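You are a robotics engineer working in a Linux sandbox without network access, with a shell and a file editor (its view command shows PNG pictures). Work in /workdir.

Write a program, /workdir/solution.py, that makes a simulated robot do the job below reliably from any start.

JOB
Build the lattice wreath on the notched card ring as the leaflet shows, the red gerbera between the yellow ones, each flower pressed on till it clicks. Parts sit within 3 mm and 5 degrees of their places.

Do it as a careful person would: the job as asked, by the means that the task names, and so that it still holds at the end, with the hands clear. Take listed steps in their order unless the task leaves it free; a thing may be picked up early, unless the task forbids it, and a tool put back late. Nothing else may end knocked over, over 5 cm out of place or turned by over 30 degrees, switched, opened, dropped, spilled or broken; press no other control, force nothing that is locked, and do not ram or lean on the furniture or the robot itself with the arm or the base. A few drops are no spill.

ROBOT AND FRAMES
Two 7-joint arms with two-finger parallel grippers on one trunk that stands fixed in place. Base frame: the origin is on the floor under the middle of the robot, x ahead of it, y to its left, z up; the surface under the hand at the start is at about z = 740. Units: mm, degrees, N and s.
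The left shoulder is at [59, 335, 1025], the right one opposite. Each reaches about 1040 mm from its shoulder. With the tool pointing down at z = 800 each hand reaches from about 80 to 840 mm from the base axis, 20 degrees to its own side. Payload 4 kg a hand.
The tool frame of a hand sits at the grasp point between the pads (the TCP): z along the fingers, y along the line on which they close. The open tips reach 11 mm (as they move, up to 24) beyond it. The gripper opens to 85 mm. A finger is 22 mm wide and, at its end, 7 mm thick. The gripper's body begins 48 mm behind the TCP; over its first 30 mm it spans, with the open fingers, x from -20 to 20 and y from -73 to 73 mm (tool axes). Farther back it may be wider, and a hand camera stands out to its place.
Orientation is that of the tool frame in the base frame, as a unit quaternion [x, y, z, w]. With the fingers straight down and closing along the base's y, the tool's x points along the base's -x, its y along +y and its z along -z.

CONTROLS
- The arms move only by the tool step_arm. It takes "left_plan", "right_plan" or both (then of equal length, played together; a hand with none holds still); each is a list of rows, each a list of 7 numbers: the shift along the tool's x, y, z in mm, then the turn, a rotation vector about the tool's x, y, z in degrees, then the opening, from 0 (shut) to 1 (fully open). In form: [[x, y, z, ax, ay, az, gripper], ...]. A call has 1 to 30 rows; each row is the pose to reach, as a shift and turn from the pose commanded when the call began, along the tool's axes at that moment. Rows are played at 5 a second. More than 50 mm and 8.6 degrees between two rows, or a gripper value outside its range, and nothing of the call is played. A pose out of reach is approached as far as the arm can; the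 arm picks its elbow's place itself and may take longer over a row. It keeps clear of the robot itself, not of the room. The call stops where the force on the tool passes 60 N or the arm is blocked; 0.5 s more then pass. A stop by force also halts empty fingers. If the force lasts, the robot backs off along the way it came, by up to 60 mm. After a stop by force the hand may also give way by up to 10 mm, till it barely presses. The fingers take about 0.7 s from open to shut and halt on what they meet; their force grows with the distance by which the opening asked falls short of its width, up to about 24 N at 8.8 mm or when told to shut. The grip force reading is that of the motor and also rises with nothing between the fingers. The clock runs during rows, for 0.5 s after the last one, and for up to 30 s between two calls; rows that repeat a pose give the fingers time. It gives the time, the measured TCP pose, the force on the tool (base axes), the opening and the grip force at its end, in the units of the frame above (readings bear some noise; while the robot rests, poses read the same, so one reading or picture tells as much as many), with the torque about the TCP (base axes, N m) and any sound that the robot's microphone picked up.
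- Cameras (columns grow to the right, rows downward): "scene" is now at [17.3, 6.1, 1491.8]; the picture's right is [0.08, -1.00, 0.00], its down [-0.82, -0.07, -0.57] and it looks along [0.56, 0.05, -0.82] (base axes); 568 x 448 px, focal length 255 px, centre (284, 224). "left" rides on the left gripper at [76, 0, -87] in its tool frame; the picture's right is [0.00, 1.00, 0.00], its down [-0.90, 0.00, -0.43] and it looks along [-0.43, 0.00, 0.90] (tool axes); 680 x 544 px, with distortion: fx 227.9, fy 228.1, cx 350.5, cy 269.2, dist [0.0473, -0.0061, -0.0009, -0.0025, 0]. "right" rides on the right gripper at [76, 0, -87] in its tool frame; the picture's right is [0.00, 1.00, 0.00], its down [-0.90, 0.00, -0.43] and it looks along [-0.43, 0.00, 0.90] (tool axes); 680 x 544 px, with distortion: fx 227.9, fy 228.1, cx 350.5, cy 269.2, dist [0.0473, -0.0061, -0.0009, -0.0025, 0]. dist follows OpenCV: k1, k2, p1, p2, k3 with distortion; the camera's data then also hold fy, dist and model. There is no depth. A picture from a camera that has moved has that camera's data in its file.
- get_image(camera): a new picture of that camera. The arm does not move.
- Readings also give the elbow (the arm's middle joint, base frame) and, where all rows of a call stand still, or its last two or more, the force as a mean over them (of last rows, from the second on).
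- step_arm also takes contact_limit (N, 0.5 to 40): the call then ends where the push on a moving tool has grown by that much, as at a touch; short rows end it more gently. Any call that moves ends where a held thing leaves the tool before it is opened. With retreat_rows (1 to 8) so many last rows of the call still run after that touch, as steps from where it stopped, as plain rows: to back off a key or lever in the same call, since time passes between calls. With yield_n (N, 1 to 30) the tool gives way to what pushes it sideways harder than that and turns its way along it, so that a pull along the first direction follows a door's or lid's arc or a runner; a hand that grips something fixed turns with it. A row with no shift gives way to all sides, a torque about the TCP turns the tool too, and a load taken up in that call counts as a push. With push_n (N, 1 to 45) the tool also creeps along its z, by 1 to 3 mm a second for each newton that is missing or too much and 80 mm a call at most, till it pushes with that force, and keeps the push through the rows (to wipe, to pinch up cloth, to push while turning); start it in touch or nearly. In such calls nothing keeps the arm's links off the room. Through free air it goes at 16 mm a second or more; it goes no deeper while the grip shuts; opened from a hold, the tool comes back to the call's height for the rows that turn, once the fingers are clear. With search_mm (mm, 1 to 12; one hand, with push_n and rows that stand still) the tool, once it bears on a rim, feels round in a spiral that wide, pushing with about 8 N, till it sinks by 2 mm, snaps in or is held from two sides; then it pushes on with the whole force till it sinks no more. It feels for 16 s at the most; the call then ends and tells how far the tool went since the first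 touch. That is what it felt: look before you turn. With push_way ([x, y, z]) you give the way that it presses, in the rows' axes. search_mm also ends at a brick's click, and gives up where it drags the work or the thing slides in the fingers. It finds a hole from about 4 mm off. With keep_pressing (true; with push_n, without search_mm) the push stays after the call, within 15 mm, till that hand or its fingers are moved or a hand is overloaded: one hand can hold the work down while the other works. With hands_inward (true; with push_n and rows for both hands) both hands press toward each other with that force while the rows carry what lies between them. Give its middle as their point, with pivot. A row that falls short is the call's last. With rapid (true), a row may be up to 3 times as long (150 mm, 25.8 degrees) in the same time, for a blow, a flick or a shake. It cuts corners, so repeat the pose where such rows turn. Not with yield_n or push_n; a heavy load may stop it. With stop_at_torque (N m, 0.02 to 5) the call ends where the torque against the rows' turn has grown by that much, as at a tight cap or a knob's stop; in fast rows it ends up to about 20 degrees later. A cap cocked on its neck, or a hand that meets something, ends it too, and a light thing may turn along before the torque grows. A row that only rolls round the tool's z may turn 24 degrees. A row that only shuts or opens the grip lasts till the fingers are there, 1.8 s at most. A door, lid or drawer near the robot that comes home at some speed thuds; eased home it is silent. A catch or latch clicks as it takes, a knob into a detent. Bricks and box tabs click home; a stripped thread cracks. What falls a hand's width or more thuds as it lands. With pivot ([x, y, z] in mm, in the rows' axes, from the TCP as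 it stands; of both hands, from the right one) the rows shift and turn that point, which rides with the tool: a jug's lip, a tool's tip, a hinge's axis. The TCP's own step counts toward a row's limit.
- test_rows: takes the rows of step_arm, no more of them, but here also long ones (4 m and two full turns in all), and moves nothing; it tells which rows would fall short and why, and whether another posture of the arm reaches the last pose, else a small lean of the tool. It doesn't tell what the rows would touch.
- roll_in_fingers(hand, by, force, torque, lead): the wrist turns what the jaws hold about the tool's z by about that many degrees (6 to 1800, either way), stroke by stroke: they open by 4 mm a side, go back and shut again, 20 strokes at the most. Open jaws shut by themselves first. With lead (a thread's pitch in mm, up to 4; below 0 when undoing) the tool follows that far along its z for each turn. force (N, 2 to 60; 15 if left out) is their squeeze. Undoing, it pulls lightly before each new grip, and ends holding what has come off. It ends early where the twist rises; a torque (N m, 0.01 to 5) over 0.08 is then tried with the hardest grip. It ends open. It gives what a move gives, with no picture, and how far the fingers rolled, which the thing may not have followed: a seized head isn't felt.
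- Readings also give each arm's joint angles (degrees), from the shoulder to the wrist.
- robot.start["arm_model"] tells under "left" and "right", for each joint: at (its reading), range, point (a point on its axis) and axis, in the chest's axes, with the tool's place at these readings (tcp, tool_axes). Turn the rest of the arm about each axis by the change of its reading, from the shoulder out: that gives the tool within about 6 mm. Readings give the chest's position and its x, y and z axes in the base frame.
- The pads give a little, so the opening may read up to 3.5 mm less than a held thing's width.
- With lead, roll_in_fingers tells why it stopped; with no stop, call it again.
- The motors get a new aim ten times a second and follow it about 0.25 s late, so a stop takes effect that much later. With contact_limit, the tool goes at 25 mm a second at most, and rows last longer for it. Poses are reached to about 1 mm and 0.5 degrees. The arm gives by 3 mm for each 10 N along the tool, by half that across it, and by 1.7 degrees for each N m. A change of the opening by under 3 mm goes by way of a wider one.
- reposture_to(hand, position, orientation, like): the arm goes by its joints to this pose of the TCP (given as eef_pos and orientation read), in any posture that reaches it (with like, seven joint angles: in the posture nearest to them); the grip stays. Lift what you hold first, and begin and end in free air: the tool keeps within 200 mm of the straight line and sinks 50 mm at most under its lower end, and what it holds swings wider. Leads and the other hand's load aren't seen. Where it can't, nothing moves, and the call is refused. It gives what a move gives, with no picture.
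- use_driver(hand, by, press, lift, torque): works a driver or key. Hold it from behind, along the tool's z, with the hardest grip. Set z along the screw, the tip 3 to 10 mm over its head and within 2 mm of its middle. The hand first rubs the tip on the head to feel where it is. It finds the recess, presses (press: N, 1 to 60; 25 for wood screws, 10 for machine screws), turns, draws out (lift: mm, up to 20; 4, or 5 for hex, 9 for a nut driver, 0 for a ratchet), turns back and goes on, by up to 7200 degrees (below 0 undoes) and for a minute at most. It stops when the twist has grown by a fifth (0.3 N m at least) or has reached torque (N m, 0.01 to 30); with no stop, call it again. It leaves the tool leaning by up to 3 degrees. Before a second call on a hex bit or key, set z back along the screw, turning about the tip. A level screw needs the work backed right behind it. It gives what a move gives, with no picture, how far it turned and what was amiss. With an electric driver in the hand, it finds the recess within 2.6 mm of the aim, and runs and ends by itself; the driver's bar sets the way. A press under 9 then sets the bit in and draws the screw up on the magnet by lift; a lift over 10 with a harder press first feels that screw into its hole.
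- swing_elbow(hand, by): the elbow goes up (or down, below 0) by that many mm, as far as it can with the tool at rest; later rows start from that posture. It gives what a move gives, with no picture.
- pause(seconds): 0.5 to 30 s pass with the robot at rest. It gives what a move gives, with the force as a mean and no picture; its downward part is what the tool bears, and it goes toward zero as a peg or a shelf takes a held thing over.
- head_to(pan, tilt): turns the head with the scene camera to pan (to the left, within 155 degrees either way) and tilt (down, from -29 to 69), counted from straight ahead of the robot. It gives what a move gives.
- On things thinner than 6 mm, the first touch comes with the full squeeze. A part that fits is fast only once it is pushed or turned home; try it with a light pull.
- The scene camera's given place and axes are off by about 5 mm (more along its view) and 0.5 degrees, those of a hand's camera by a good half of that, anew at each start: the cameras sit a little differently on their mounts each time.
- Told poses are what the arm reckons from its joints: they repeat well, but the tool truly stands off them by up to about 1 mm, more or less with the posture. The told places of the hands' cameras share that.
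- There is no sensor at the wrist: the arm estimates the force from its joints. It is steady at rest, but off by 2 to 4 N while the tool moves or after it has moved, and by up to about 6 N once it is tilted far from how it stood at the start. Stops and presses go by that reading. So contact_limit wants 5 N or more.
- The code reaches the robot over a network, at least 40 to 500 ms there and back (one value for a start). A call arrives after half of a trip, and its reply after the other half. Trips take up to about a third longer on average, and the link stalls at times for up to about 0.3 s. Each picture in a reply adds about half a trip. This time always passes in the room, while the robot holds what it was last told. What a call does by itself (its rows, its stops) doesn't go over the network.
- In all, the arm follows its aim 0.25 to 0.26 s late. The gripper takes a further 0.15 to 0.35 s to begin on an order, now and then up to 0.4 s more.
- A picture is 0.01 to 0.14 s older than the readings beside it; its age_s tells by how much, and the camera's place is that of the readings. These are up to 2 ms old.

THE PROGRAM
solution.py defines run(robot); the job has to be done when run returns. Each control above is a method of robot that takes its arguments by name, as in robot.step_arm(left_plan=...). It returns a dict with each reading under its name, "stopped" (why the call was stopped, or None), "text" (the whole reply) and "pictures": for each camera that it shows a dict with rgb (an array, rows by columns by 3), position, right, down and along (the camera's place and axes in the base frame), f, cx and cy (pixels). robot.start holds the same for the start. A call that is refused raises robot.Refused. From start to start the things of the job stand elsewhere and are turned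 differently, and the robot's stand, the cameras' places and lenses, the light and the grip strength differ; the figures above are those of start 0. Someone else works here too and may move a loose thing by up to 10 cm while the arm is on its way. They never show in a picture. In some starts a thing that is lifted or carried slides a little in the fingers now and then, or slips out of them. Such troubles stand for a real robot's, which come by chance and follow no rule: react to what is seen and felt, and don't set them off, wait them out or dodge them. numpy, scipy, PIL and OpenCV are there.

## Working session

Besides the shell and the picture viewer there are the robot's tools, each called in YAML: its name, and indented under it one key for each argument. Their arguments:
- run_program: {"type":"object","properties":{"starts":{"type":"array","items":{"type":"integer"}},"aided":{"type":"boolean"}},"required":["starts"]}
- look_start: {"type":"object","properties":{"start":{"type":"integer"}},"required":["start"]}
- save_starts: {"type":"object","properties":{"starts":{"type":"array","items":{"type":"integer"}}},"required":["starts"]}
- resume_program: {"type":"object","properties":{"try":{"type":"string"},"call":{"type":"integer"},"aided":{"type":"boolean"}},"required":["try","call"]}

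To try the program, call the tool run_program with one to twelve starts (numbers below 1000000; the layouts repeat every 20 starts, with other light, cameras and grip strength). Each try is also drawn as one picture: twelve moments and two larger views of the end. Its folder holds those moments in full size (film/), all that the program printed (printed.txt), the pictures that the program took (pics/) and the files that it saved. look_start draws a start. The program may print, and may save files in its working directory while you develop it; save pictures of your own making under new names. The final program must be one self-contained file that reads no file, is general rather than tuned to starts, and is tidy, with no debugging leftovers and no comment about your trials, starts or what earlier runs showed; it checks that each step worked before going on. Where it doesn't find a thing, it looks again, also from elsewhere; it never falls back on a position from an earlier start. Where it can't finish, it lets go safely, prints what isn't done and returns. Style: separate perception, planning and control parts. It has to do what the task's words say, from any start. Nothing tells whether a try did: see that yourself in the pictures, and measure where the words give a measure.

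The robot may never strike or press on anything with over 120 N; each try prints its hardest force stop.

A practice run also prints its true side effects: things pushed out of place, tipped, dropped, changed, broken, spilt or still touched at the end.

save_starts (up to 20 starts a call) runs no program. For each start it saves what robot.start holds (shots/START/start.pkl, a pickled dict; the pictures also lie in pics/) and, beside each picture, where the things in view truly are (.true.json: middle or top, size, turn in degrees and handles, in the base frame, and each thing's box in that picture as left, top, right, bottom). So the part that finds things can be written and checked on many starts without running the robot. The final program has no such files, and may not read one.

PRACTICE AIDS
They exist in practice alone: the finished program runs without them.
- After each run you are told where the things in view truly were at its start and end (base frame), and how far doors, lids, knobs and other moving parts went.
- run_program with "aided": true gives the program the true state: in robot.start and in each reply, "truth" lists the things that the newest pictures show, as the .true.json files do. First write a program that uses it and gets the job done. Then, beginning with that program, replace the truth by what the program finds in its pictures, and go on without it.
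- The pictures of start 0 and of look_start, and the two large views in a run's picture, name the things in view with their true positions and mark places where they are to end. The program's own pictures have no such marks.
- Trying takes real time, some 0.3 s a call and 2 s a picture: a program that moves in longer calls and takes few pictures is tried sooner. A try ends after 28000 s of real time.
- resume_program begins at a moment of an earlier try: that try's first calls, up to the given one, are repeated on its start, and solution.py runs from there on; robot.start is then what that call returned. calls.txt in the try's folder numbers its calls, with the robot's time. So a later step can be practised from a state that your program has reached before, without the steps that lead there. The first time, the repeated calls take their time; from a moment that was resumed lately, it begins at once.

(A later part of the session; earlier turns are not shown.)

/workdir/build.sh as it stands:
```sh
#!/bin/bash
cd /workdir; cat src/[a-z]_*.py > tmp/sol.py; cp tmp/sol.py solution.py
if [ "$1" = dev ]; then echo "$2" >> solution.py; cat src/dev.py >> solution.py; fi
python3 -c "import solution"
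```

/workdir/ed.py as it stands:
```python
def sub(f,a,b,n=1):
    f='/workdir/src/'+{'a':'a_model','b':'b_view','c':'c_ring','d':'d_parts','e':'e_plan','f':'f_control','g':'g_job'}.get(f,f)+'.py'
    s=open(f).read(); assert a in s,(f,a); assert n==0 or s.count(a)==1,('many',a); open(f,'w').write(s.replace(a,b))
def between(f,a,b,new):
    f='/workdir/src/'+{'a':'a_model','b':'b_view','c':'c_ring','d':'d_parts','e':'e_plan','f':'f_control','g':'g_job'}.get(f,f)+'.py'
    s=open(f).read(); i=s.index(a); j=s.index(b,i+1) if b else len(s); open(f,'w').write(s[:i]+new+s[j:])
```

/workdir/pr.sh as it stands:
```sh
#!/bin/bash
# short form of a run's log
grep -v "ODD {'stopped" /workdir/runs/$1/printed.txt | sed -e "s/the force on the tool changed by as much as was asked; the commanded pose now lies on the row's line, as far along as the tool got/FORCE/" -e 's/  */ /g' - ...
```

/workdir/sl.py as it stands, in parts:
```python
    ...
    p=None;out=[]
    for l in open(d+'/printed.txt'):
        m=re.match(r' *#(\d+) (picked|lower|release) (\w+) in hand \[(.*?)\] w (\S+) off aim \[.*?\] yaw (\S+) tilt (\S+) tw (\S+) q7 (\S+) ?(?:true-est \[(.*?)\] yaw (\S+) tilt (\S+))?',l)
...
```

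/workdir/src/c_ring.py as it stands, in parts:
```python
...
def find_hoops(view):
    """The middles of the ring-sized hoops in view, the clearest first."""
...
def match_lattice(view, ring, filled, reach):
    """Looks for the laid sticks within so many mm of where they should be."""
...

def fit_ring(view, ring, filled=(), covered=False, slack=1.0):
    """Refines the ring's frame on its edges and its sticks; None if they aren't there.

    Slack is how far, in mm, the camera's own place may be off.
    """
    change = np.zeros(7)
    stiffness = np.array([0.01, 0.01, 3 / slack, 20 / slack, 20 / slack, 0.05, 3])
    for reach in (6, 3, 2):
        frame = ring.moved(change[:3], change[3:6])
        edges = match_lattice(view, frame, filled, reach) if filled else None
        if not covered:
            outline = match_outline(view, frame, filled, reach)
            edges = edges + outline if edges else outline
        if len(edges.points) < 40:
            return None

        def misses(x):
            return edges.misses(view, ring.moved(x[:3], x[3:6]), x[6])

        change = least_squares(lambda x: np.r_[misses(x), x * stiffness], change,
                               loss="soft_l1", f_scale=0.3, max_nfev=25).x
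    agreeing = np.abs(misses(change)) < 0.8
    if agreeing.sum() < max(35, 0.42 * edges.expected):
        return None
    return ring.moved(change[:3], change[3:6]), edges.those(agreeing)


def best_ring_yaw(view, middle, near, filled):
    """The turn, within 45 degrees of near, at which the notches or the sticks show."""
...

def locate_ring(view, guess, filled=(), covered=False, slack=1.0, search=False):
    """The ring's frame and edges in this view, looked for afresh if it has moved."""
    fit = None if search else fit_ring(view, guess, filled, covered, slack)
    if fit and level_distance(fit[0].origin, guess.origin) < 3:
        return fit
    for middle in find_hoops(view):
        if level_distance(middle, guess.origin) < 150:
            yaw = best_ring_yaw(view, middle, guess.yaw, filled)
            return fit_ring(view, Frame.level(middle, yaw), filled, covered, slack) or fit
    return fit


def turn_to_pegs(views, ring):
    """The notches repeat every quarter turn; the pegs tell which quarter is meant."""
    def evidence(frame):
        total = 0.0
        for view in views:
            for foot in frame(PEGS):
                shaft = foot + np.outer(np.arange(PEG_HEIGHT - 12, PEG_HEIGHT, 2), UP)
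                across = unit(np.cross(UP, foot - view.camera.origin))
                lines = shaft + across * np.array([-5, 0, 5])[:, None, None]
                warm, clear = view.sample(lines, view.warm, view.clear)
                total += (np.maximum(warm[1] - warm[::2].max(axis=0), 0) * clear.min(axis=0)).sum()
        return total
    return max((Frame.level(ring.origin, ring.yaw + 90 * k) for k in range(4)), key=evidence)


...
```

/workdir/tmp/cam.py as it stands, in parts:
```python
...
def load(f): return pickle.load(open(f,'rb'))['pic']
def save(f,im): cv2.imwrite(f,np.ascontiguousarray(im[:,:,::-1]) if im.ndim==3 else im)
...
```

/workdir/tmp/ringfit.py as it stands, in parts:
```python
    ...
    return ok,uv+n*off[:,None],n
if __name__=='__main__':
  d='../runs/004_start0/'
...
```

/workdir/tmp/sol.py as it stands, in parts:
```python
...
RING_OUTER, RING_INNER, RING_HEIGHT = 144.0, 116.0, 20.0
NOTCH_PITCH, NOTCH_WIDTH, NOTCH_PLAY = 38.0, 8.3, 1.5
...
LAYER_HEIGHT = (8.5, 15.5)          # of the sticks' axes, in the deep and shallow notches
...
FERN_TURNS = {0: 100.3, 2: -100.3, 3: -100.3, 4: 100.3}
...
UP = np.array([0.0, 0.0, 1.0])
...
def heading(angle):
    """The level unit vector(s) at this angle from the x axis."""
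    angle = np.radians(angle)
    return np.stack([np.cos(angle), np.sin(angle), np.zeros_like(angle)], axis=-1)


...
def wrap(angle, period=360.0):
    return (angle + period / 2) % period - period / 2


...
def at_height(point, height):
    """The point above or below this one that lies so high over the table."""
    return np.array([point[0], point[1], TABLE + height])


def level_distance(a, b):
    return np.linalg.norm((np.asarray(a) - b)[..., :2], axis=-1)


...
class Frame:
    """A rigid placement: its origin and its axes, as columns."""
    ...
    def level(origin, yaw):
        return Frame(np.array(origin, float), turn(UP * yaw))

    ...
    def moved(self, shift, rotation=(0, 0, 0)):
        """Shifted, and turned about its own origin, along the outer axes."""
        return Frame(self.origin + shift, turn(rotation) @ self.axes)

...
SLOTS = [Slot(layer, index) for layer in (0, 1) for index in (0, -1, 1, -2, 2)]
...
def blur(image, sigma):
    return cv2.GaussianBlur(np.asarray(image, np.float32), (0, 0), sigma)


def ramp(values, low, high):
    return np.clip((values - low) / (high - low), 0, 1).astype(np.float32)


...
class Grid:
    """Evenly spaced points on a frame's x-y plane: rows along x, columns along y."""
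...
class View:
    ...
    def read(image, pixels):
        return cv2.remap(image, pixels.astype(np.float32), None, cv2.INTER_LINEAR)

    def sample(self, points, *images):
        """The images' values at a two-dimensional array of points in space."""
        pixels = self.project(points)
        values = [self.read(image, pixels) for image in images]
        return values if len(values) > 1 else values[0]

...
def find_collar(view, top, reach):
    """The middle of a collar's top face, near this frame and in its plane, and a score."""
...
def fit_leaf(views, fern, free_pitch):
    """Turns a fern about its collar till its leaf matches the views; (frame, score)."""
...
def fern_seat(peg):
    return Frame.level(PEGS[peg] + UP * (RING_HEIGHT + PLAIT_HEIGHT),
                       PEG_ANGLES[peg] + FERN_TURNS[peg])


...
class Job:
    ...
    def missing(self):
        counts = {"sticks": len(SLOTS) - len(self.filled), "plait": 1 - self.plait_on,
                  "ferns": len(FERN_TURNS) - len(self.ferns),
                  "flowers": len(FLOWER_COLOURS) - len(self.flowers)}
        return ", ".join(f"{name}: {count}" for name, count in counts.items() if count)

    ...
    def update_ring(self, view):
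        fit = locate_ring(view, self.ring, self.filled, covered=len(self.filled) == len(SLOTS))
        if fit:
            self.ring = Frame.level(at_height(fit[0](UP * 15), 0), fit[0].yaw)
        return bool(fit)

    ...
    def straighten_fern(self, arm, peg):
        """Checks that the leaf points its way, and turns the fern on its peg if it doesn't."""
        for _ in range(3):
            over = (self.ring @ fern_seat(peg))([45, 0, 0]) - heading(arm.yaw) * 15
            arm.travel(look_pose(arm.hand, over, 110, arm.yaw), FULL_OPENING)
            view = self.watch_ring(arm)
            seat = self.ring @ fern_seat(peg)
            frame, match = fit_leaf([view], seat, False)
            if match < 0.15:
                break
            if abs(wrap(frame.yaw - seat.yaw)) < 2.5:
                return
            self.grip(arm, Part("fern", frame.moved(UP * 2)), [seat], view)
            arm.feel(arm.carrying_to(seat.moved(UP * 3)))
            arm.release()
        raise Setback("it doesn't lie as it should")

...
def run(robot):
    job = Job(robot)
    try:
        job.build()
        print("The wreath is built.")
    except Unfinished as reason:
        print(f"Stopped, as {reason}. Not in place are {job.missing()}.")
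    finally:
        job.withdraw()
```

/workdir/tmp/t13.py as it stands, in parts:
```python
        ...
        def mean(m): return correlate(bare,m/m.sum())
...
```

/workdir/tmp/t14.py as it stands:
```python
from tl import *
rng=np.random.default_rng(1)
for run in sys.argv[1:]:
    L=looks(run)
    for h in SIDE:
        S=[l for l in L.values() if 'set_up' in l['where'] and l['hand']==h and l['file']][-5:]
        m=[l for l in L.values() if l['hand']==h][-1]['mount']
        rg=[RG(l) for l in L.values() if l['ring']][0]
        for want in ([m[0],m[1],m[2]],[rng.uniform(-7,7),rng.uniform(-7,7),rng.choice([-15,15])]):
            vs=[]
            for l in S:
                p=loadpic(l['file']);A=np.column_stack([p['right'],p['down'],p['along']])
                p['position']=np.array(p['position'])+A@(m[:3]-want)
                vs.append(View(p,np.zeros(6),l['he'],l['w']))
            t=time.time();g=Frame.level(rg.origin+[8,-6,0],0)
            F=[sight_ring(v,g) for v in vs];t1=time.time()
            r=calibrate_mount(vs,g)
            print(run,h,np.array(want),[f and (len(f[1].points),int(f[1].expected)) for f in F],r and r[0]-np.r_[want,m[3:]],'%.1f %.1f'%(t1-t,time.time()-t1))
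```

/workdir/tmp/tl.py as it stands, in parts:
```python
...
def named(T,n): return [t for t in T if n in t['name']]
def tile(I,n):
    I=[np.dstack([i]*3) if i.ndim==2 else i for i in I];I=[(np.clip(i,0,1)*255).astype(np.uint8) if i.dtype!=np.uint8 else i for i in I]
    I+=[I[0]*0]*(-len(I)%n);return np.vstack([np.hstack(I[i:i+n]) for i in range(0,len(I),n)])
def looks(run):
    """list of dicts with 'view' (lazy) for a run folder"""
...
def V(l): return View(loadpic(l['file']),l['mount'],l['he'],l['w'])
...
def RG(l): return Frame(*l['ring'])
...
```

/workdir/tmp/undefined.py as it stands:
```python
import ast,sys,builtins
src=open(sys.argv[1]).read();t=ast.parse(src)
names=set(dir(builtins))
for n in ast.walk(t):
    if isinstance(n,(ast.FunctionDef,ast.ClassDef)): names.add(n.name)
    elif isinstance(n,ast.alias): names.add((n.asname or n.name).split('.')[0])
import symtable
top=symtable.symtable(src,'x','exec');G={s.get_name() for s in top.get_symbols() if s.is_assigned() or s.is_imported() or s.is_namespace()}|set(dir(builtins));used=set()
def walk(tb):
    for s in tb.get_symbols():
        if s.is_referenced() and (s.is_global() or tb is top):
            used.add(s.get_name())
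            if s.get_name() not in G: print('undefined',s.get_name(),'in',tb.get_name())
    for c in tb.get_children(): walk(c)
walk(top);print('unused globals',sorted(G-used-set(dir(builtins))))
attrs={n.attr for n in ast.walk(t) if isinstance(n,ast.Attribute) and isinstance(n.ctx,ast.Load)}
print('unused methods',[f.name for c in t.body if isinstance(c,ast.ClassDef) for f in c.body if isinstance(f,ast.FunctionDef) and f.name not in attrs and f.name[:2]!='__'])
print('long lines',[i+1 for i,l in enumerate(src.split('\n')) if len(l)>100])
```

View /workdir/tmp/o.png

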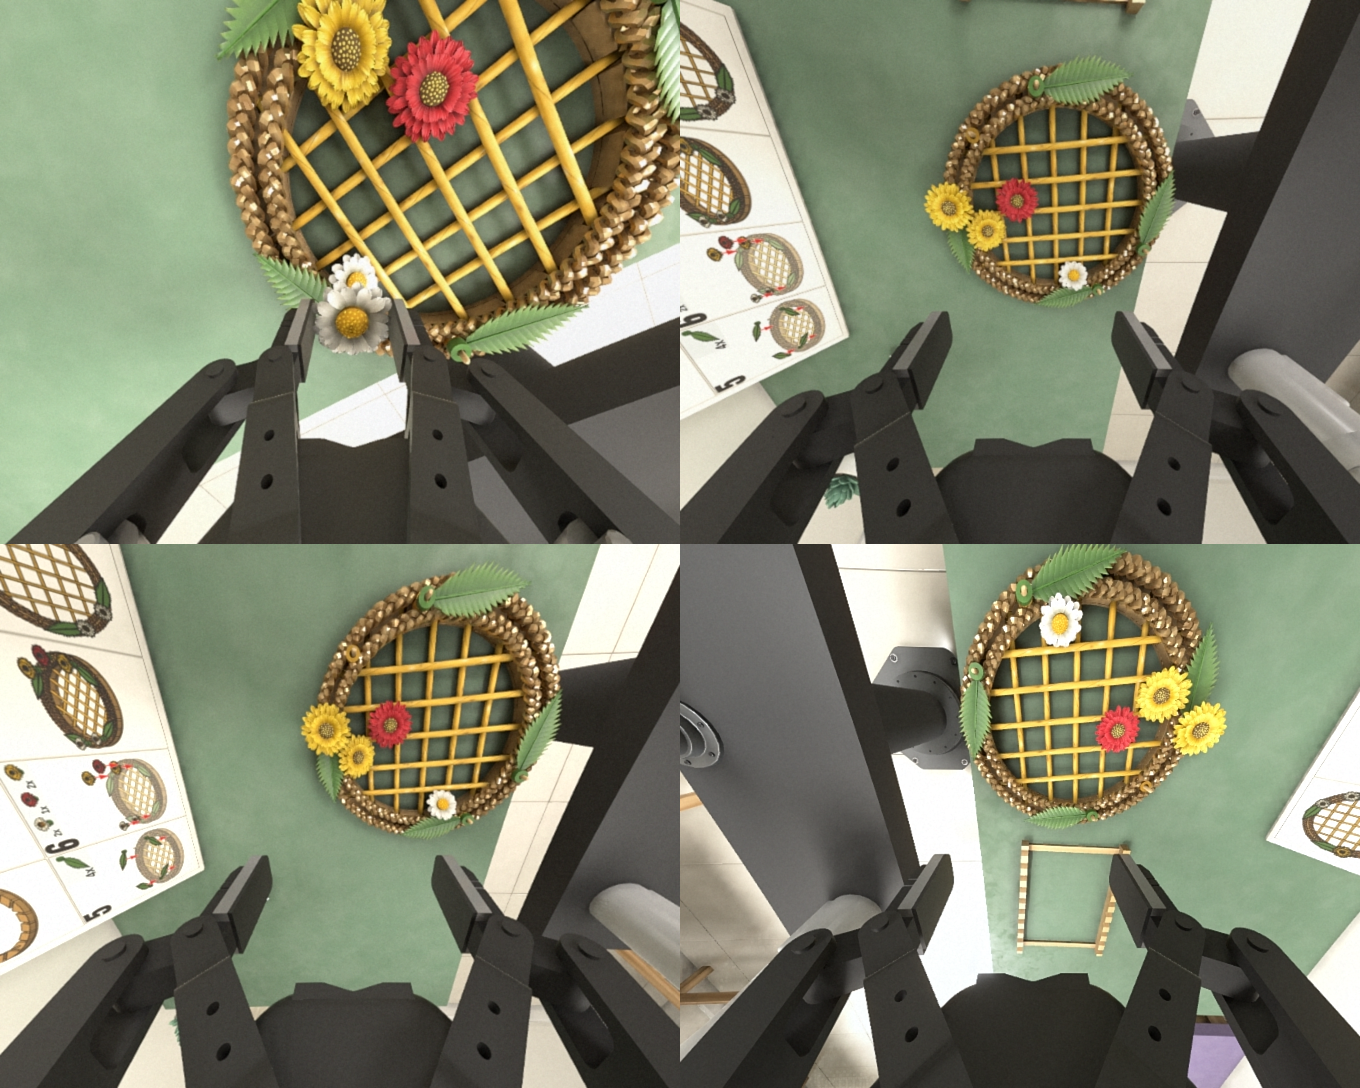

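```bash
cd /workdir/tmp; export OMP_NUM_THREADS=1; cat > t16.py <<'E'
from tl import *
for run in sys.argv[1:]:
    d=sorted(glob.glob(f'../runs/{run}*'),key=len)[0]
    L=pickle.load(open(d+'/log.pkl','rb'));print('==',run);last={}
    for l in L:
        R=named(l['truth'] or [],'ring')
        if not R: continue
        ring=Frame.level(np.array(R[0]['centre'])-UP*26,R[0]['yaw']+90)
        for t in named(l['truth'],'fern'):
            c=np.array(t['centre'])-46.5*heading(float(t['yaw']))
            for p in FERN_TURNS:
                s=ring@fern_seat(p)
                if level_distance(c,s.origin)<12 and c[2]>765:
                    e=round(wrap(t['yaw']-s.yaw))
                    if p not in last or abs(last[p]-e)>1: print('  #',l['n'],'peg',p,'err',e,'z',c[2],'off %.1f'%level_distance(c,s.origin),l['where'],l['held'] and l['held'][0]);last[p]=e
E
python3 t16.py 013_start10 013_start13 013_start15 013_start4 013_start7 013_start17 011_start5 011_start2 010_start0 010_start9
```

```text
== 013_start10
  # 363 peg 0 err 0 z 816.0 off 1.7 ['add_fern', 'push_onto_peg', 'watch_ring'] fern
  # 381 peg 4 err -1 z 816.0 off 1.1 ['add_fern', 'push_onto_peg', 'watch_ring'] fern
  # 401 peg 2 err 0 z 815.0 off 1.6 ['add_fern', 'push_onto_peg', 'watch_ring'] fern
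  # 422 peg 3 err -4 z 815.0 off 1.8 ['add_fern', 'push_onto_peg', 'watch_ring'] fern
  # 428 peg 3 err 0 z 778.0 off 1.6 ['add_fern', 'straighten_fern', 'watch_ring'] None
  # 576 peg 4 err 2 z 778.0 off 0.7 ['add_flower', 'fetch_for_peg', 'inspect'] None
  # 583 peg 3 err -4 z 778.0 off 1.0 ['add_flower', 'push_onto_peg', 'watch_ring'] white
  # 583 peg 4 err 11 z 778.0 off 0.5 ['add_flower', 'push_onto_peg', 'watch_ring'] white
  # 583 peg 0 err -8 z 778.0 off 0.8 ['add_flower', 'push_onto_peg', 'watch_ring'] white
  # 583 peg 2 err 4 z 778.0 off 1.0 ['add_flower', 'push_onto_peg', 'watch_ring'] white
== 013_start13
  # 310 peg 0 err -1 z 778.0 off 0.9 ['add_fern', 'straighten_fern', 'watch_ring'] None
  # 375 peg 2 err -1 z 814.0 off 0.4 ['add_fern', 'push_onto_peg', 'watch_ring'] fern
  # 392 peg 3 err 1 z 815.0 off 1.3 ['add_fern', 'push_onto_peg', 'watch_ring'] fern
  # 417 peg 2 err 4 z 778.0 off 1.1 ['choose', 'candidates', 'overviews'] None
  # 480 peg 2 err -16 z 778.0 off 1.1 ['choose', 'candidates', 'overviews'] None
  # 511 peg 2 err -18 z 778.0 off 0.9 ['_attempt', 'add_fern', 'fetch_for_peg'] fern
  # 521 peg 4 err -1 z 778.0 off 0.9 ['add_fern', 'straighten_fern', 'watch_ring'] None
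== 013_start15
  # 233 peg 4 err 0 z 816.0 off 1.9 ['add_fern', 'push_onto_peg', 'watch_ring'] fern
  # 264 peg 3 err 1 z 817.0 off 1.2 ['add_fern', 'push_onto_peg', 'watch_ring'] fern
  # 291 peg 4 err 2 z 778.0 off 2.0 ['choose', 'candidates', 'overviews'] None
  # 299 peg 4 err 6 z 778.0 off 1.7 ['choose', 'candidates', 'overviews'] None
  # 299 peg 3 err -22 z 778.0 off 0.4 ['choose', 'candidates', 'overviews'] None
  # 315 peg 4 err 9 z 778.0 off 2.0 ['choose', 'candidates', 'overviews'] None
  # 328 peg 0 err 0 z 815.0 off 1.1 ['add_fern', 'push_onto_peg', 'watch_ring'] fern
  # 342 peg 4 err 13 z 778.0 off 1.1 ['_attempt', 'add_fern', 'fetch_for_peg'] fern
  # 345 peg 2 err 1 z 815.0 off 1.6 ['add_fern', 'push_onto_peg', 'watch_ring'] fern
  # 615 peg 2 err -1 z 778.0 off 1.5 ['add_flower', 'fetch_for_peg', 'inspect'] None
== 013_start4
  # 247 peg 0 err 0 z 814.0 off 1.0 ['add_fern', 'push_onto_peg', 'watch_ring'] fern
  # 328 peg 4 err 2 z 815.0 off 3.9 ['add_fern', 'push_onto_peg', 'watch_ring'] fern
  # 334 peg 4 err 0 z 778.0 off 0.9 ['add_fern', 'straighten_fern', 'watch_ring'] None
  # 346 peg 3 err 1 z 815.0 off 1.7 ['add_fern', 'push_onto_peg', 'watch_ring'] fern
== 013_start7
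  # 280 peg 3 err 0 z 817.0 off 1.0 ['add_fern', 'push_onto_peg', 'watch_ring'] fern
  # 298 peg 4 err 0 z 816.0 off 2.1 ['add_fern', 'push_onto_peg', 'watch_ring'] fern
  # 318 peg 0 err 0 z 814.0 off 1.6 ['add_fern', 'push_onto_peg', 'watch_ring'] fern
== 013_start17
  # 287 peg 3 err 0 z 815.0 off 2.5 ['add_fern', 'push_onto_peg', 'watch_ring'] fern
  # 305 peg 0 err -1 z 815.0 off 0.8 ['add_fern', 'push_onto_peg', 'watch_ring'] fern
  # 336 peg 4 err 0 z 815.0 off 0.9 ['add_fern', 'push_onto_peg', 'watch_ring'] fern
  # 369 peg 2 err 1 z 815.0 off 1.9 ['add_fern', 'push_onto_peg', 'watch_ring'] fern
  # 395 peg 0 err 1 z 778.0 off 0.8 ['add_flower', 'fetch_for_peg', 'inspect'] None
== 011_start5
== 011_start2
== 010_start0
  # 288 peg 4 err 0 z 815.0 off 1.3 ['add_fern', 'push_onto_peg', 'watch_ring'] fern
  # 305 peg 3 err 0 z 815.0 off 1.3 ['add_fern', 'push_onto_peg', 'watch_ring'] fern
  # 324 peg 0 err -1 z 816.0 off 0.4 ['add_fern', 'push_onto_peg', 'watch_ring'] fern
  # 343 peg 2 err 0 z 816.0 off 1.1 ['add_fern', 'push_onto_peg', 'watch_ring'] fern
  # 398 peg 0 err 1 z 778.0 off 0.8 ['<module>', 'add_flower', 'inspect'] None
== 010_start9
  # 244 peg 0 err 1 z 815.0 off 2.3 ['add_fern', 'push_onto_peg', 'watch_ring'] fern
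  # 261 peg 3 err 1 z 815.0 off 2.6 ['add_fern', 'push_onto_peg', 'watch_ring'] fern
  # 291 peg 4 err 0 z 814.0 off 1.5 ['add_fern', 'push_onto_peg', 'watch_ring'] fern
  # 315 peg 2 err 1 z 814.0 off 1.2 ['add_fern', 'push_onto_peg', 'watch_ring'] fern
```

```bash
cd /workdir/tmp; export OMP_NUM_THREADS=1; cat > t17.py <<'E'
from tl import *
import re
def drops(kinds):
  for d in sorted(glob.glob('../runs/013_start*')):
    run=d.split('/')[-1];L=looks(run)
    for m in re.finditer(r'#(\d+) FORCED DROP of (\w+) at \[(.*)\]',open(d+'/printed.txt').read()):
        if m[2] in kinds: yield run,L,int(m[1]),m[2],np.array(m[3].split(),float)
if __name__=='__main__':
  I=[]
  for run,L,n,k,p in drops(sys.argv[1:]):
    l=next((l for j,l in L.items() if j>n and l['file']),None)
    if not l: continue
    v=V(l);g=Grid(Frame.level(at_height(p,15),180),95,95,1.6);im=v.sample(g.points,v.rgb).copy()
    cv2.putText(im,f'{run[9:]} #{n} {k}',(2,14),0,.5,(0,0,255),2);I.append(im)
  save('o.png',tile(I,6))
E
python3 t17.py yellow red white
```

```text
(no output)
```

View /workdir/tmp/o.png

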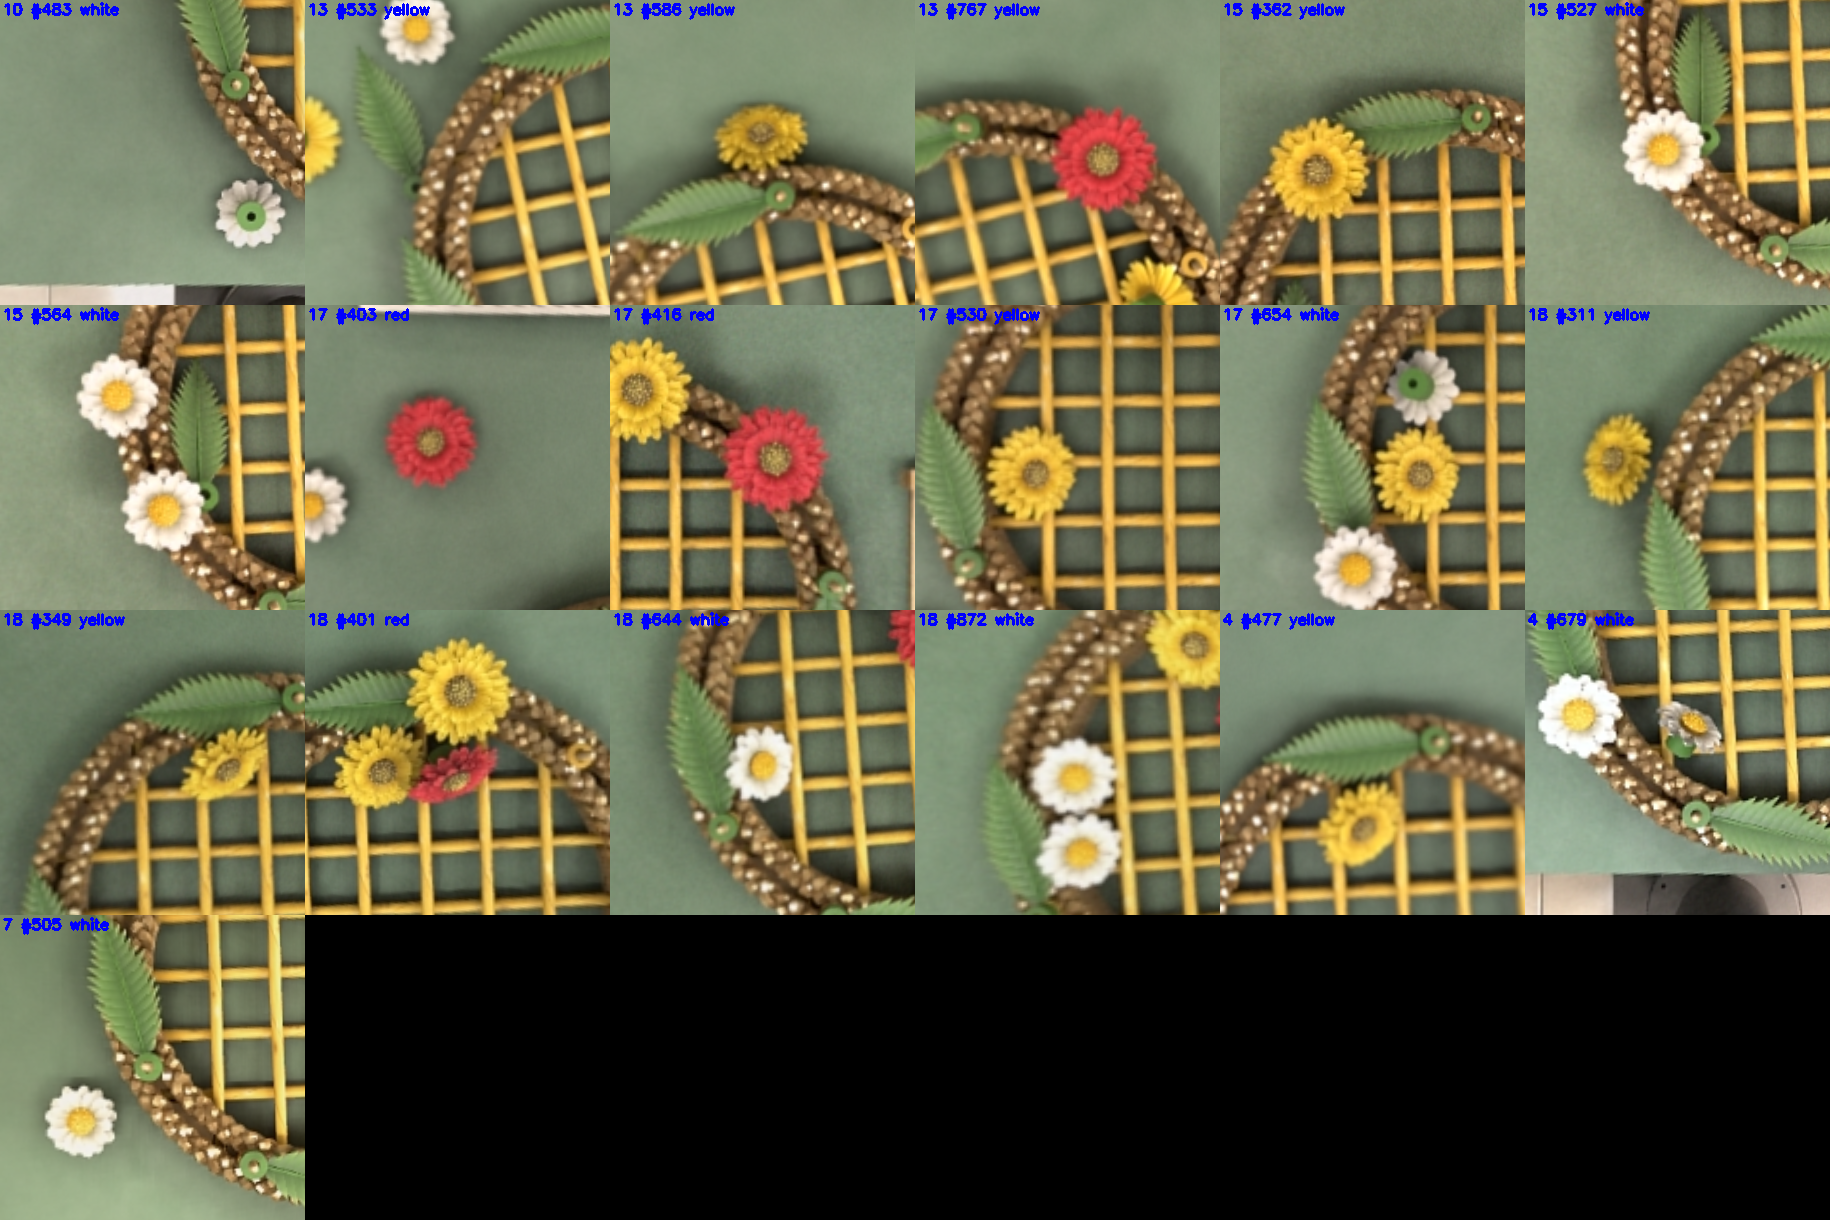

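```bash
cd /workdir; cd tmp; export OMP_NUM_THREADS=1; cat > t18.py <<'E'
from tl import *
def share(view,ring):
    circles = heading(np.arange(0, 360, 2.0)) * np.arange(122, 139.0, 4)[:, None, None] + UP * RING_HEIGHT
    bare, clear = view.sample(ring(circles), view.bare, view.clear)
    return bare.sum()/clear.sum()
for run in sys.argv[1:]:
    L=looks(run);A=[];B=[];C=[]
    for l in [l for l in L.values() if l['file'] and l['filled']==10 and 'watch_ring' in l['where']][:24]:
        R=named(l['truth'],'ring')
        if not R: continue
        v=V(l);ring=Frame.level(np.array(R[0]['centre'])-UP*26,R[0]['yaw']+90)
        f=fit_ring(v,ring,SLOTS,True)
        A.append(share(v,ring));C.append(len(f[1].points)/f[1].expected if f else 0)
        B.append(min([share(v,r) for r in (ring@Frame.level(heading(a)*38,0) for a in (0.,90.,180.,270.)) if fit_ring(v,r,SLOTS,True)] or [9]))
    print(run,'\n true',np.array(A),'\n off ',np.array(B),'\n inl ',np.array(C))
E
(python3 t18.py 010_start3 010_start14 011_start2 > o1.txt & python3 t18.py 011_start5 009_start19 010_start9 > o2.txt; wait); cat o1.txt o2.txt
```

```text
010_start3 
 true [0.   0.   0.   0.   0.   0.   0.06 0.02 0.01 0.04 0.08 0.04 0.01 0.02 0.   0.06 0.   0.   0.01] 
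 off  [0.38 0.07 0.02 0.05 0.01 0.3  0.19 0.18 0.18 0.2  0.23 0.25 0.18 0.26 0.23 0.12 0.13 0.12 0.16] 
 inl  [0.73 0.72 0.63 0.73 0.62 0.73 0.5  0.72 0.72 0.73 0.71 0.75 0.72 0.73 0.72 0.74 0.69 0.52 0.75]
010_start14 
 true [0.   0.   0.   0.   0.   0.   0.   0.   0.   0.   0.01 0.03 0.01 0.01 0.05 0.01 0.01 0.01 0.   0.05 0.   0.01] 
 off  [0.36 0.07 0.2  0.06 0.18 0.06 0.18 0.06 0.18 0.29 0.14 0.18 0.18 0.26 0.18 0.17 0.17 0.2  0.24 0.09 0.12 0.24] 
 inl  [0.75 0.76 0.61 0.75 0.63 0.75 0.63 0.76 0.62 0.75 0.72 0.73 0.69 0.74 0.72 0.73 0.69 0.72 0.71 0.72 0.72 0.75]
011_start2 
 true [0.] 
 off  [0.38] 
 inl  [0.69]
011_start5 
 true [0.] 
 off  [0.24] 
 inl  [0.74]
009_start19 
 true [0.   0.   0.   0.   0.   0.   0.   0.   0.   0.   0.   0.   0.   0.   0.06 0.03 0.02 0.02 0.07 0.04 0.01 0.03 0.   0.05] 
 off  [0.37 0.07 0.17 0.06 0.16 0.06 0.16 0.08 0.17 0.08 0.17 0.06 0.17 0.29 0.19 0.26 0.21 0.24 0.14 0.15 0.19 0.26 0.25 0.14] 
 inl  [0.74 0.75 0.62 0.74 0.61 0.74 0.63 0.75 0.61 0.74 0.59 0.74 0.6  0.76 0.69 0.71 0.69 0.68 0.68 0.69 0.72 0.72 0.72 0.73]
010_start9 
 true [0.   0.   0.   0.   0.   0.   0.02 0.02 0.02 0.02 0.04 0.01 0.   0.   0.   0.04 0.   0.02 0.02] 
 off  [0.36 0.07 0.19 0.07 0.19 0.29 0.18 0.23 0.1  0.2  0.17 0.21 0.18 0.26 0.25 0.12 0.14 0.21 0.21] 
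 inl  [0.76 0.76 0.63 0.76 0.62 0.75 0.72 0.72 0.7  0.72 0.69 0.71 0.72 0.73 0.73 0.74 0.69 0.71 0.71]
```

```bash
cd /workdir; python3 - <<'E'
import sys; sys.path.insert(0,'/workdir')
from ed import *
between('c','def fit_ring','    change = np.zeros(7)','''def fit_ring(view, ring, filled=(), slack=1.0):
    """Refines the ring's frame on its edges and its sticks; None if they aren't there.

    A full lattice is enough by itself, and the plait hides the edges from then on.
    Slack is how far, in mm, the camera's own place may be off.
    """
''')
sub('c','        if not covered:\n','        if len(filled) < len(SLOTS):\n')
between('c','def locate_ring','def turn_to_pegs','''def locate_ring(view, guess, filled=(), slack=1.0, search=False):
    """The ring's frame and edges in this view, looked for afresh if it has moved."""
    fit = None if search else fit_ring(view, guess, filled, slack)
    if len(filled) == len(SLOTS):
        frame = fit[0] if fit else lattice_phase(view, guess)
        stepped = step_to_lattice(view, frame)
        return fit if fit and stepped is frame else fit_ring(view, stepped, filled)
    if fit and level_distance(fit[0].origin, guess.origin) < 3:
        return fit
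    for middle in find_hoops(view):
        if level_distance(middle, guess.origin) < 150:
            yaw = best_ring_yaw(view, middle, guess.yaw, filled)
            return fit_ring(view, Frame.level(middle, yaw), filled, slack) or fit
    return fit


''')
sub('c','def locate_ring','''def lattice_phase(view, guess):
    """The frame nearest to the guess whose cells are those of the full lattice in view."""
    grid = Grid(guess.moved(UP * np.mean(LAYER_HEIGHT)), 120, 120, 0.5)
    straw = ramp(view.sample(grid.points, view.straw), 0, 1)
    ridges = straw - blur(straw, 5)

    def wave(yaw):
        cells = (grid.points - guess.origin) @ heading(yaw) / NOTCH_PITCH
        return (ridges * np.exp(2j * np.pi * cells)).sum()

    yaw = max(guess.yaw + np.arange(-45.0, 45), key=lambda a: abs(wave(a) * wave(a + 90)))
    shift = sum(heading(a) * np.angle(wave(a)) for a in (yaw, yaw + 90)) * NOTCH_PITCH / (2 * np.pi)
    return Frame.level(guess.origin + shift, yaw)


def step_to_lattice(view, ring):
    """The lattice repeats: steps the frame by whole cells till its sticks match best."""
    def match(frame):
        edges = match_lattice(view, frame, SLOTS, 3)
        return len(edges.points) - 0.4 * edges.expected

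    for _ in range(4):
        steps = [ring @ Frame.level(NOTCH_PITCH * way.round(), 0)
                 for way in heading(np.arange(0, 360, 45.0))]
        best = max([ring] + steps, key=match)
        if best is ring:
            break
        ring = best
    return ring


def locate_ring''')
sub('g','locate_ring(view, self.ring, self.filled, covered=len(self.filled) == len(SLOTS))','locate_ring(view, self.ring, self.filled)')
E
./build.sh; cd tmp; export OMP_NUM_THREADS=1; cat > t18.py <<'E'
from tl import *
rng=np.random.default_rng(0)
def match(view,frame):
    e = match_lattice(view, frame, SLOTS, 3)
    return len(e.points) - 0.4 * e.expected
for run in sys.argv[1:]:
    L=looks(run);A=[];B=[];t=time.time()
    for l in [l for l in L.values() if l['file'] and l['filled']==10 and ('watch_ring' in l['where'] or 'inspect_plait' in l['where'] and l['ring'] and level_distance(l['told'],RG(l).origin)<130)][:24]:
        R=named(l['truth'],'ring')
        if not R: continue
        v=V(l);ring=Frame.level(np.array(R[0]['centre'])-UP*26,R[0]['yaw']+90)
        f=fit_ring(v,ring,SLOTS)
        if not f: print('nofit',l['n']);continue
        A.append(int(match(v,f[0])-max(match(v,f[0]@Frame.level(38*w.round(),0)) for w in heading(np.arange(0,360,45.)))))
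        g=locate_ring(v,ring.moved(heading(rng.uniform(0,360))*rng.uniform(20,100),UP*rng.uniform(-30,30)),SLOTS)
        B.append(level_distance(g[0].origin,f[0].origin) if g else -1)
    print(run,'\n margin',np.array(A),'\n refound ',np.array(B).round(1),time.time()-t)
E
(python3 t18.py 010_start3 010_start14 013_start18 > o1.txt & python3 t18.py 013_start17 009_start19 010_start9 > o2.txt; wait); cat o1.txt o2.txt
```

```text
010_start3 
 margin [24 24 13 25  0 28  5 30 24 31 21 34 25 31 25 21 26 10 22] 
 refound  [ 0.   0.  53.4  0.  38.1  0.   0.   0.   0.   0.   0.   0.   0.   0.   0.   0.   0.   0.   0. ] 6.546030521392822
010_start14 
 margin [25 28  0 28  5 27  8 28  2 27 17 29 18 31 20 26 22 28 18 19 28 27] 
 refound  [ 0.   0.  37.9  0.  38.1  0.  37.7  0.  84.7  0.   0.   0.   0.   0.   0.1  0.1  0.   0.   0.   0.   0.   0. ] 7.8121888637542725
013_start18 
 margin [27 29  4 31  1 60 54 23 30 19 24 15 27 28 24 24 20 13 25 20] 
 refound  [ 0.   0.  53.7  0.  54.   0.   0.   0.   0.   0.   0.   0.   0.   0.   0.   0.   0.   0.   0.   0. ] 6.814502716064453
013_start17 
 margin [25 26 25  9 25 -1 26  4 54 56 23 22 25 26 18 24 30 29 23 14] 
 refound  [ 0.   0.   0.   0.   0.  38.   0.  38.   0.   0.   0.   0.1  0.   0.1  0.1  0.   0.   0.   0.   0. ] 6.4914398193359375
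009_start19 
 margin [21 23  8 24 13 24 13 24  6 24  2 24  8 27 18 29 17 27 23 23 25 25 23 25] 
 refound  [ 0.   0.   0.   0.   0.   0.   0.   0.   0.   0.  84.6  0.   0.   0.   0.1  0.   0.   0.   0.   0.   0.   0.   0.   0. ] 7.862671852111816
010_start9 
 margin [24 25  4 22  5 27 21 31 19 27 21 26 28 28 25 20 27 29 24] 
 refound  [ 0.   0.  53.6  0.   0.   0.   0.   0.1  0.   0.   0.   0.   0.1  0.   0.1  0.1  0.   0.   0. ] 4.869148254394531
```

```bash
cd /workdir; python3 - <<'E'
import sys; sys.path.insert(0,'/workdir')
from ed import *
sub('c','''        return len(edges.points) - 0.4 * edges.expected
''','''        return len(edges.points) - 0.4 * edges.expected + 9 * (frame is ring)
''')
E
./build.sh; ./pr.sh 013_start15 | grep -v "swing\|ODD" | awk '/#25[0-9]|#26[0-9]|#27[0-9]|#29[0-9]/' | cut -c1-190; cd tmp; export OMP_NUM_THREADS=1; cat > t19.py <<'E'
from tl import *
for run in sys.argv[1:]:
    L=looks(run)
    for l in [l for l in L.values() if l['file'] and 'straighten_fern' in l['where']]:
        v=V(l);f=fit_ring(v,RG(l),SLOTS)
        ring=Frame.level(at_height(f[0](UP * 15), 0), f[0].yaw)
        p=min(FERN_TURNS,key=lambda p:level_distance((ring@fern_seat(p))([45,0,0]),v.camera.origin))
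        s=ring@fern_seat(p);fr,m=fit_leaf([v],s,False);c,sc=find_collar(v,s.moved(UP*9),(12,12))
        T=named(l['truth'],'fern');t=min(T,key=lambda t:level_distance(t['centre'],s([46,0,0]))) if T else None
        print(run,l['n'],p,'match %.2f err %.1f'%(m,wrap(fr.yaw-s.yaw)),'collar %.1f %.2f'%(level_distance(c,s.origin),sc),t and ('true %.1f'%wrap(t['yaw']-s.yaw),t['centre'][2]))
E
(python3 t19.py 010_start3 010_start14 013_start18 013_start15 013_start4 > o1.txt & python3 t19.py 013_start17 009_start19 010_start9 013_start13 > o2.txt; wait); cat o1.txt o2.txt
```

```text
 #250 None thud [([614.5, -122.4, 847.2], 29.9)]
 #250 FORCED DROP of fern at [ 614.59 -122.71 848. ]
 #257 seen right fern [ 610.65 -142.54 740. ] yaw 12.7 tilt 0.0 L 0.0 true-est [ 1. -0.72 -0.5 ] yaw 12.0 tilt 0
 #262 picked fern in hand [ 0.02 0.13 25.38] w 16.0 off aim [ 0.29 0.41 -0.08] yaw 12.0 tilt 0.2 tw 186 q7 -1.4 true-est [ 0.58 -0.57 0.3 ] yaw 12.0 tilt 0
 #265 lower fern in hand [-0.03 0.09 25.35] w 16.0 off aim [-0.01 -0.11 -0.49] yaw 17.9 tilt 0.2 tw 215 q7 -31.5 true-est [1.79 0.13 0.37] yaw 18.0 tilt 0
 #266 release fern in hand [-0.03 0.09 25.35] w 16.0 off aim [ 0.53 0.23 -0.36] yaw 17.9 tilt 0.2 tw 215 q7 -31.4 true-est [ 1.19 -0.27 -0.03] yaw 18.0 tilt 0
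#270 t=393.2 done a fern; ring [493.04 52.2 ] 1.57 true-est [ 0.96 -0.2 0. ] yaw -89.0 tilt 0
 #274 seen right fern [ 739.44 -129.19 740.01] yaw 120.7 tilt 3.0 L 0.0 true-est [ 1.18 -0.51 -2.94] yaw 120.0 tilt 0
 #279 picked fern in hand [-1.29 0.04 25.23] w 16.0 off aim [-0.15 0.32 -0.48] yaw 120.2 tilt 3.0 tw 76 q7 99.6 true-est [ 0.09 -0.91 -2.78] yaw 120.0 tilt 0
 #295 seen right fern [646.01 -26.95 740. ] yaw 76.8 tilt 0.0 L 0.0 true-est [ 0.34 -0.31 -0.5 ] yaw 78.0 tilt 0
 #297 stopped in row 3 (right hand): FORCE None [([643.6, -26.7, 794.1], 28.6)]
010_start3 262 3 match 0.84 err 0.0 collar 11.6 0.23 ('true 0.6', 778.0)
010_start3 280 0 match 0.77 err 0.2 collar 11.3 0.20 ('true 0.8', 778.0)
010_start3 300 4 match 0.81 err 0.0 collar 12.2 0.23 ('true -0.5', 778.0)
010_start3 317 2 match 0.81 err -0.5 collar 1.4 0.26 ('true -0.9', 778.0)
010_start14 348 0 match 0.82 err -1.5 collar 9.6 0.20 ('true -1.0', 778.0)
010_start14 371 2 match 0.83 err -0.2 collar 1.7 0.25 ('true -1.0', 778.0)
010_start14 390 3 match 0.85 err 0.0 collar 10.9 0.22 ('true 0.0', 778.0)
010_start14 452 4 match 0.83 err 0.0 collar 10.3 0.21 ('true -0.5', 778.0)
013_start18 245 4 match 0.84 err 0.2 collar 0.9 0.22 ('true 0.0', 778.0)
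013_start18 263 3 match 0.84 err 0.8 collar 11.7 0.21 ('true -0.3', 778.0)
013_start18 280 2 match 0.83 err 1.8 collar 1.4 0.25 ('true 0.6', 778.0)
013_start18 300 0 match 0.80 err -0.2 collar 12.6 0.21 ('true -0.1', 778.0)
013_start15 239 4 match 0.84 err -1.0 collar 12.6 0.25 ('true -0.7', 778.0)
013_start15 270 3 match 0.84 err 0.8 collar 12.0 0.21 ('true 0.2', 778.0)
013_start15 334 0 match 0.77 err -0.2 collar 9.9 0.22 ('true 1.1', 778.0)
013_start15 351 2 match 0.84 err -0.2 collar 0.8 0.23 ('true -0.2', 778.0)
013_start4 253 0 match 0.79 err 0.0 collar 12.4 0.21 ('true 0.4', 778.0)
013_start4 334 4 match 0.81 err 0.5 collar 12.7 0.25 ('true -0.0', 778.0)
013_start4 352 3 match 0.84 err 0.0 collar 11.5 0.20 ('true -0.5', 778.0)
013_start17 293 3 match 0.84 err 0.5 collar 11.2 0.21 ('true 0.0', 778.0)
013_start17 311 0 match 0.77 err -0.2 collar 12.0 0.23 ('true 0.2', 778.0)
013_start17 342 4 match 0.83 err 0.2 collar 1.1 0.22 ('true 0.7', 778.0)
013_start17 376 2 match 0.85 err -0.5 collar 1.1 0.23 ('true -0.3', 778.0)
010_start9 250 0 match 0.81 err -0.2 collar 10.9 0.21 ('true 0.3', 778.0)
010_start9 267 3 match 0.85 err -0.2 collar 10.5 0.21 ('true -0.0', 778.0)
010_start9 297 4 match 0.83 err -0.2 collar 2.9 0.24 ('true -1.1', 778.0)
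010_start9 321 2 match 0.85 err 0.2 collar 1.4 0.23 ('true -0.5', 778.0)
013_start13 310 0 match 0.80 err -1.5 collar 12.0 0.25 ('true -1.0', 778.0)
013_start13 381 2 match 0.80 err -0.8 collar 10.8 0.25 ('true -1.2', 778.0)
013_start13 398 3 match 0.85 err 0.0 collar 11.7 0.23 ('true -0.2', 778.0)
013_start13 521 4 match 0.85 err -0.2 collar 12.7 0.25 ('true -1.1', 778.0)
```

```bash
cd /workdir; python3 - <<'E'
import sys; sys.path.insert(0,'/workdir')
from ed import *
sub('g','            if match < 0.15:\n','            if match < 0.5:\n')
sub('g','''    except Unfinished as reason:
        print(f"Stopped, as {reason}. Not in place are {job.missing()}.")
''','''    except Exception as reason:
        print(f"Stopped: {reason}. Not in place are {job.missing()}.")
''')
E
./build.sh dev; python3 tmp/undefined.py tmp/sol.py; cd tmp; export OMP_NUM_THREADS=1; python3 mock.py 011_start5 45 | tail -8 | cut -c1-200
```

```text
unused globals ['Slot', 'run']
unused methods []
long lines [807, 1150, 1365, 1572, 1604, 1811, 1843, 1925]
  #50 release long in hand [-56.    -0.    19.29] w 6.7 off aim [0. 0. 0.] yaw -7.8 tilt 0.1 tw 207 q7 -27.01608790773261 
  #58 seen right stick [ 435.88 -175.24  740.79] yaw -7.8 tilt 0.3 L 280.7 
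  #62 seen right long [ 436.14 -202.52  757.97] yaw -7.9 tilt 0.1 L 264.2 
  #66 picked long in hand [-56.    -0.    19.31] w 6.7 off aim [ 0. -0.  0.] yaw -7.9 tilt 0.1 tw 204 q7 -23.974863415847608 
Trouble with a long stick: its end doesn't show
  #69 lower long in hand [-56.    -0.    19.31] w 6.7 off aim [ 0. -0.  0.] yaw -7.9 tilt 0.1 tw 204 q7 -23.97486341584758 
  #70 release long in hand [-56.    -0.    19.31] w 6.7 off aim [ 0. -0.  0.] yaw -7.9 tilt 0.1 tw 204 q7 -23.97486341584758 
limit
```

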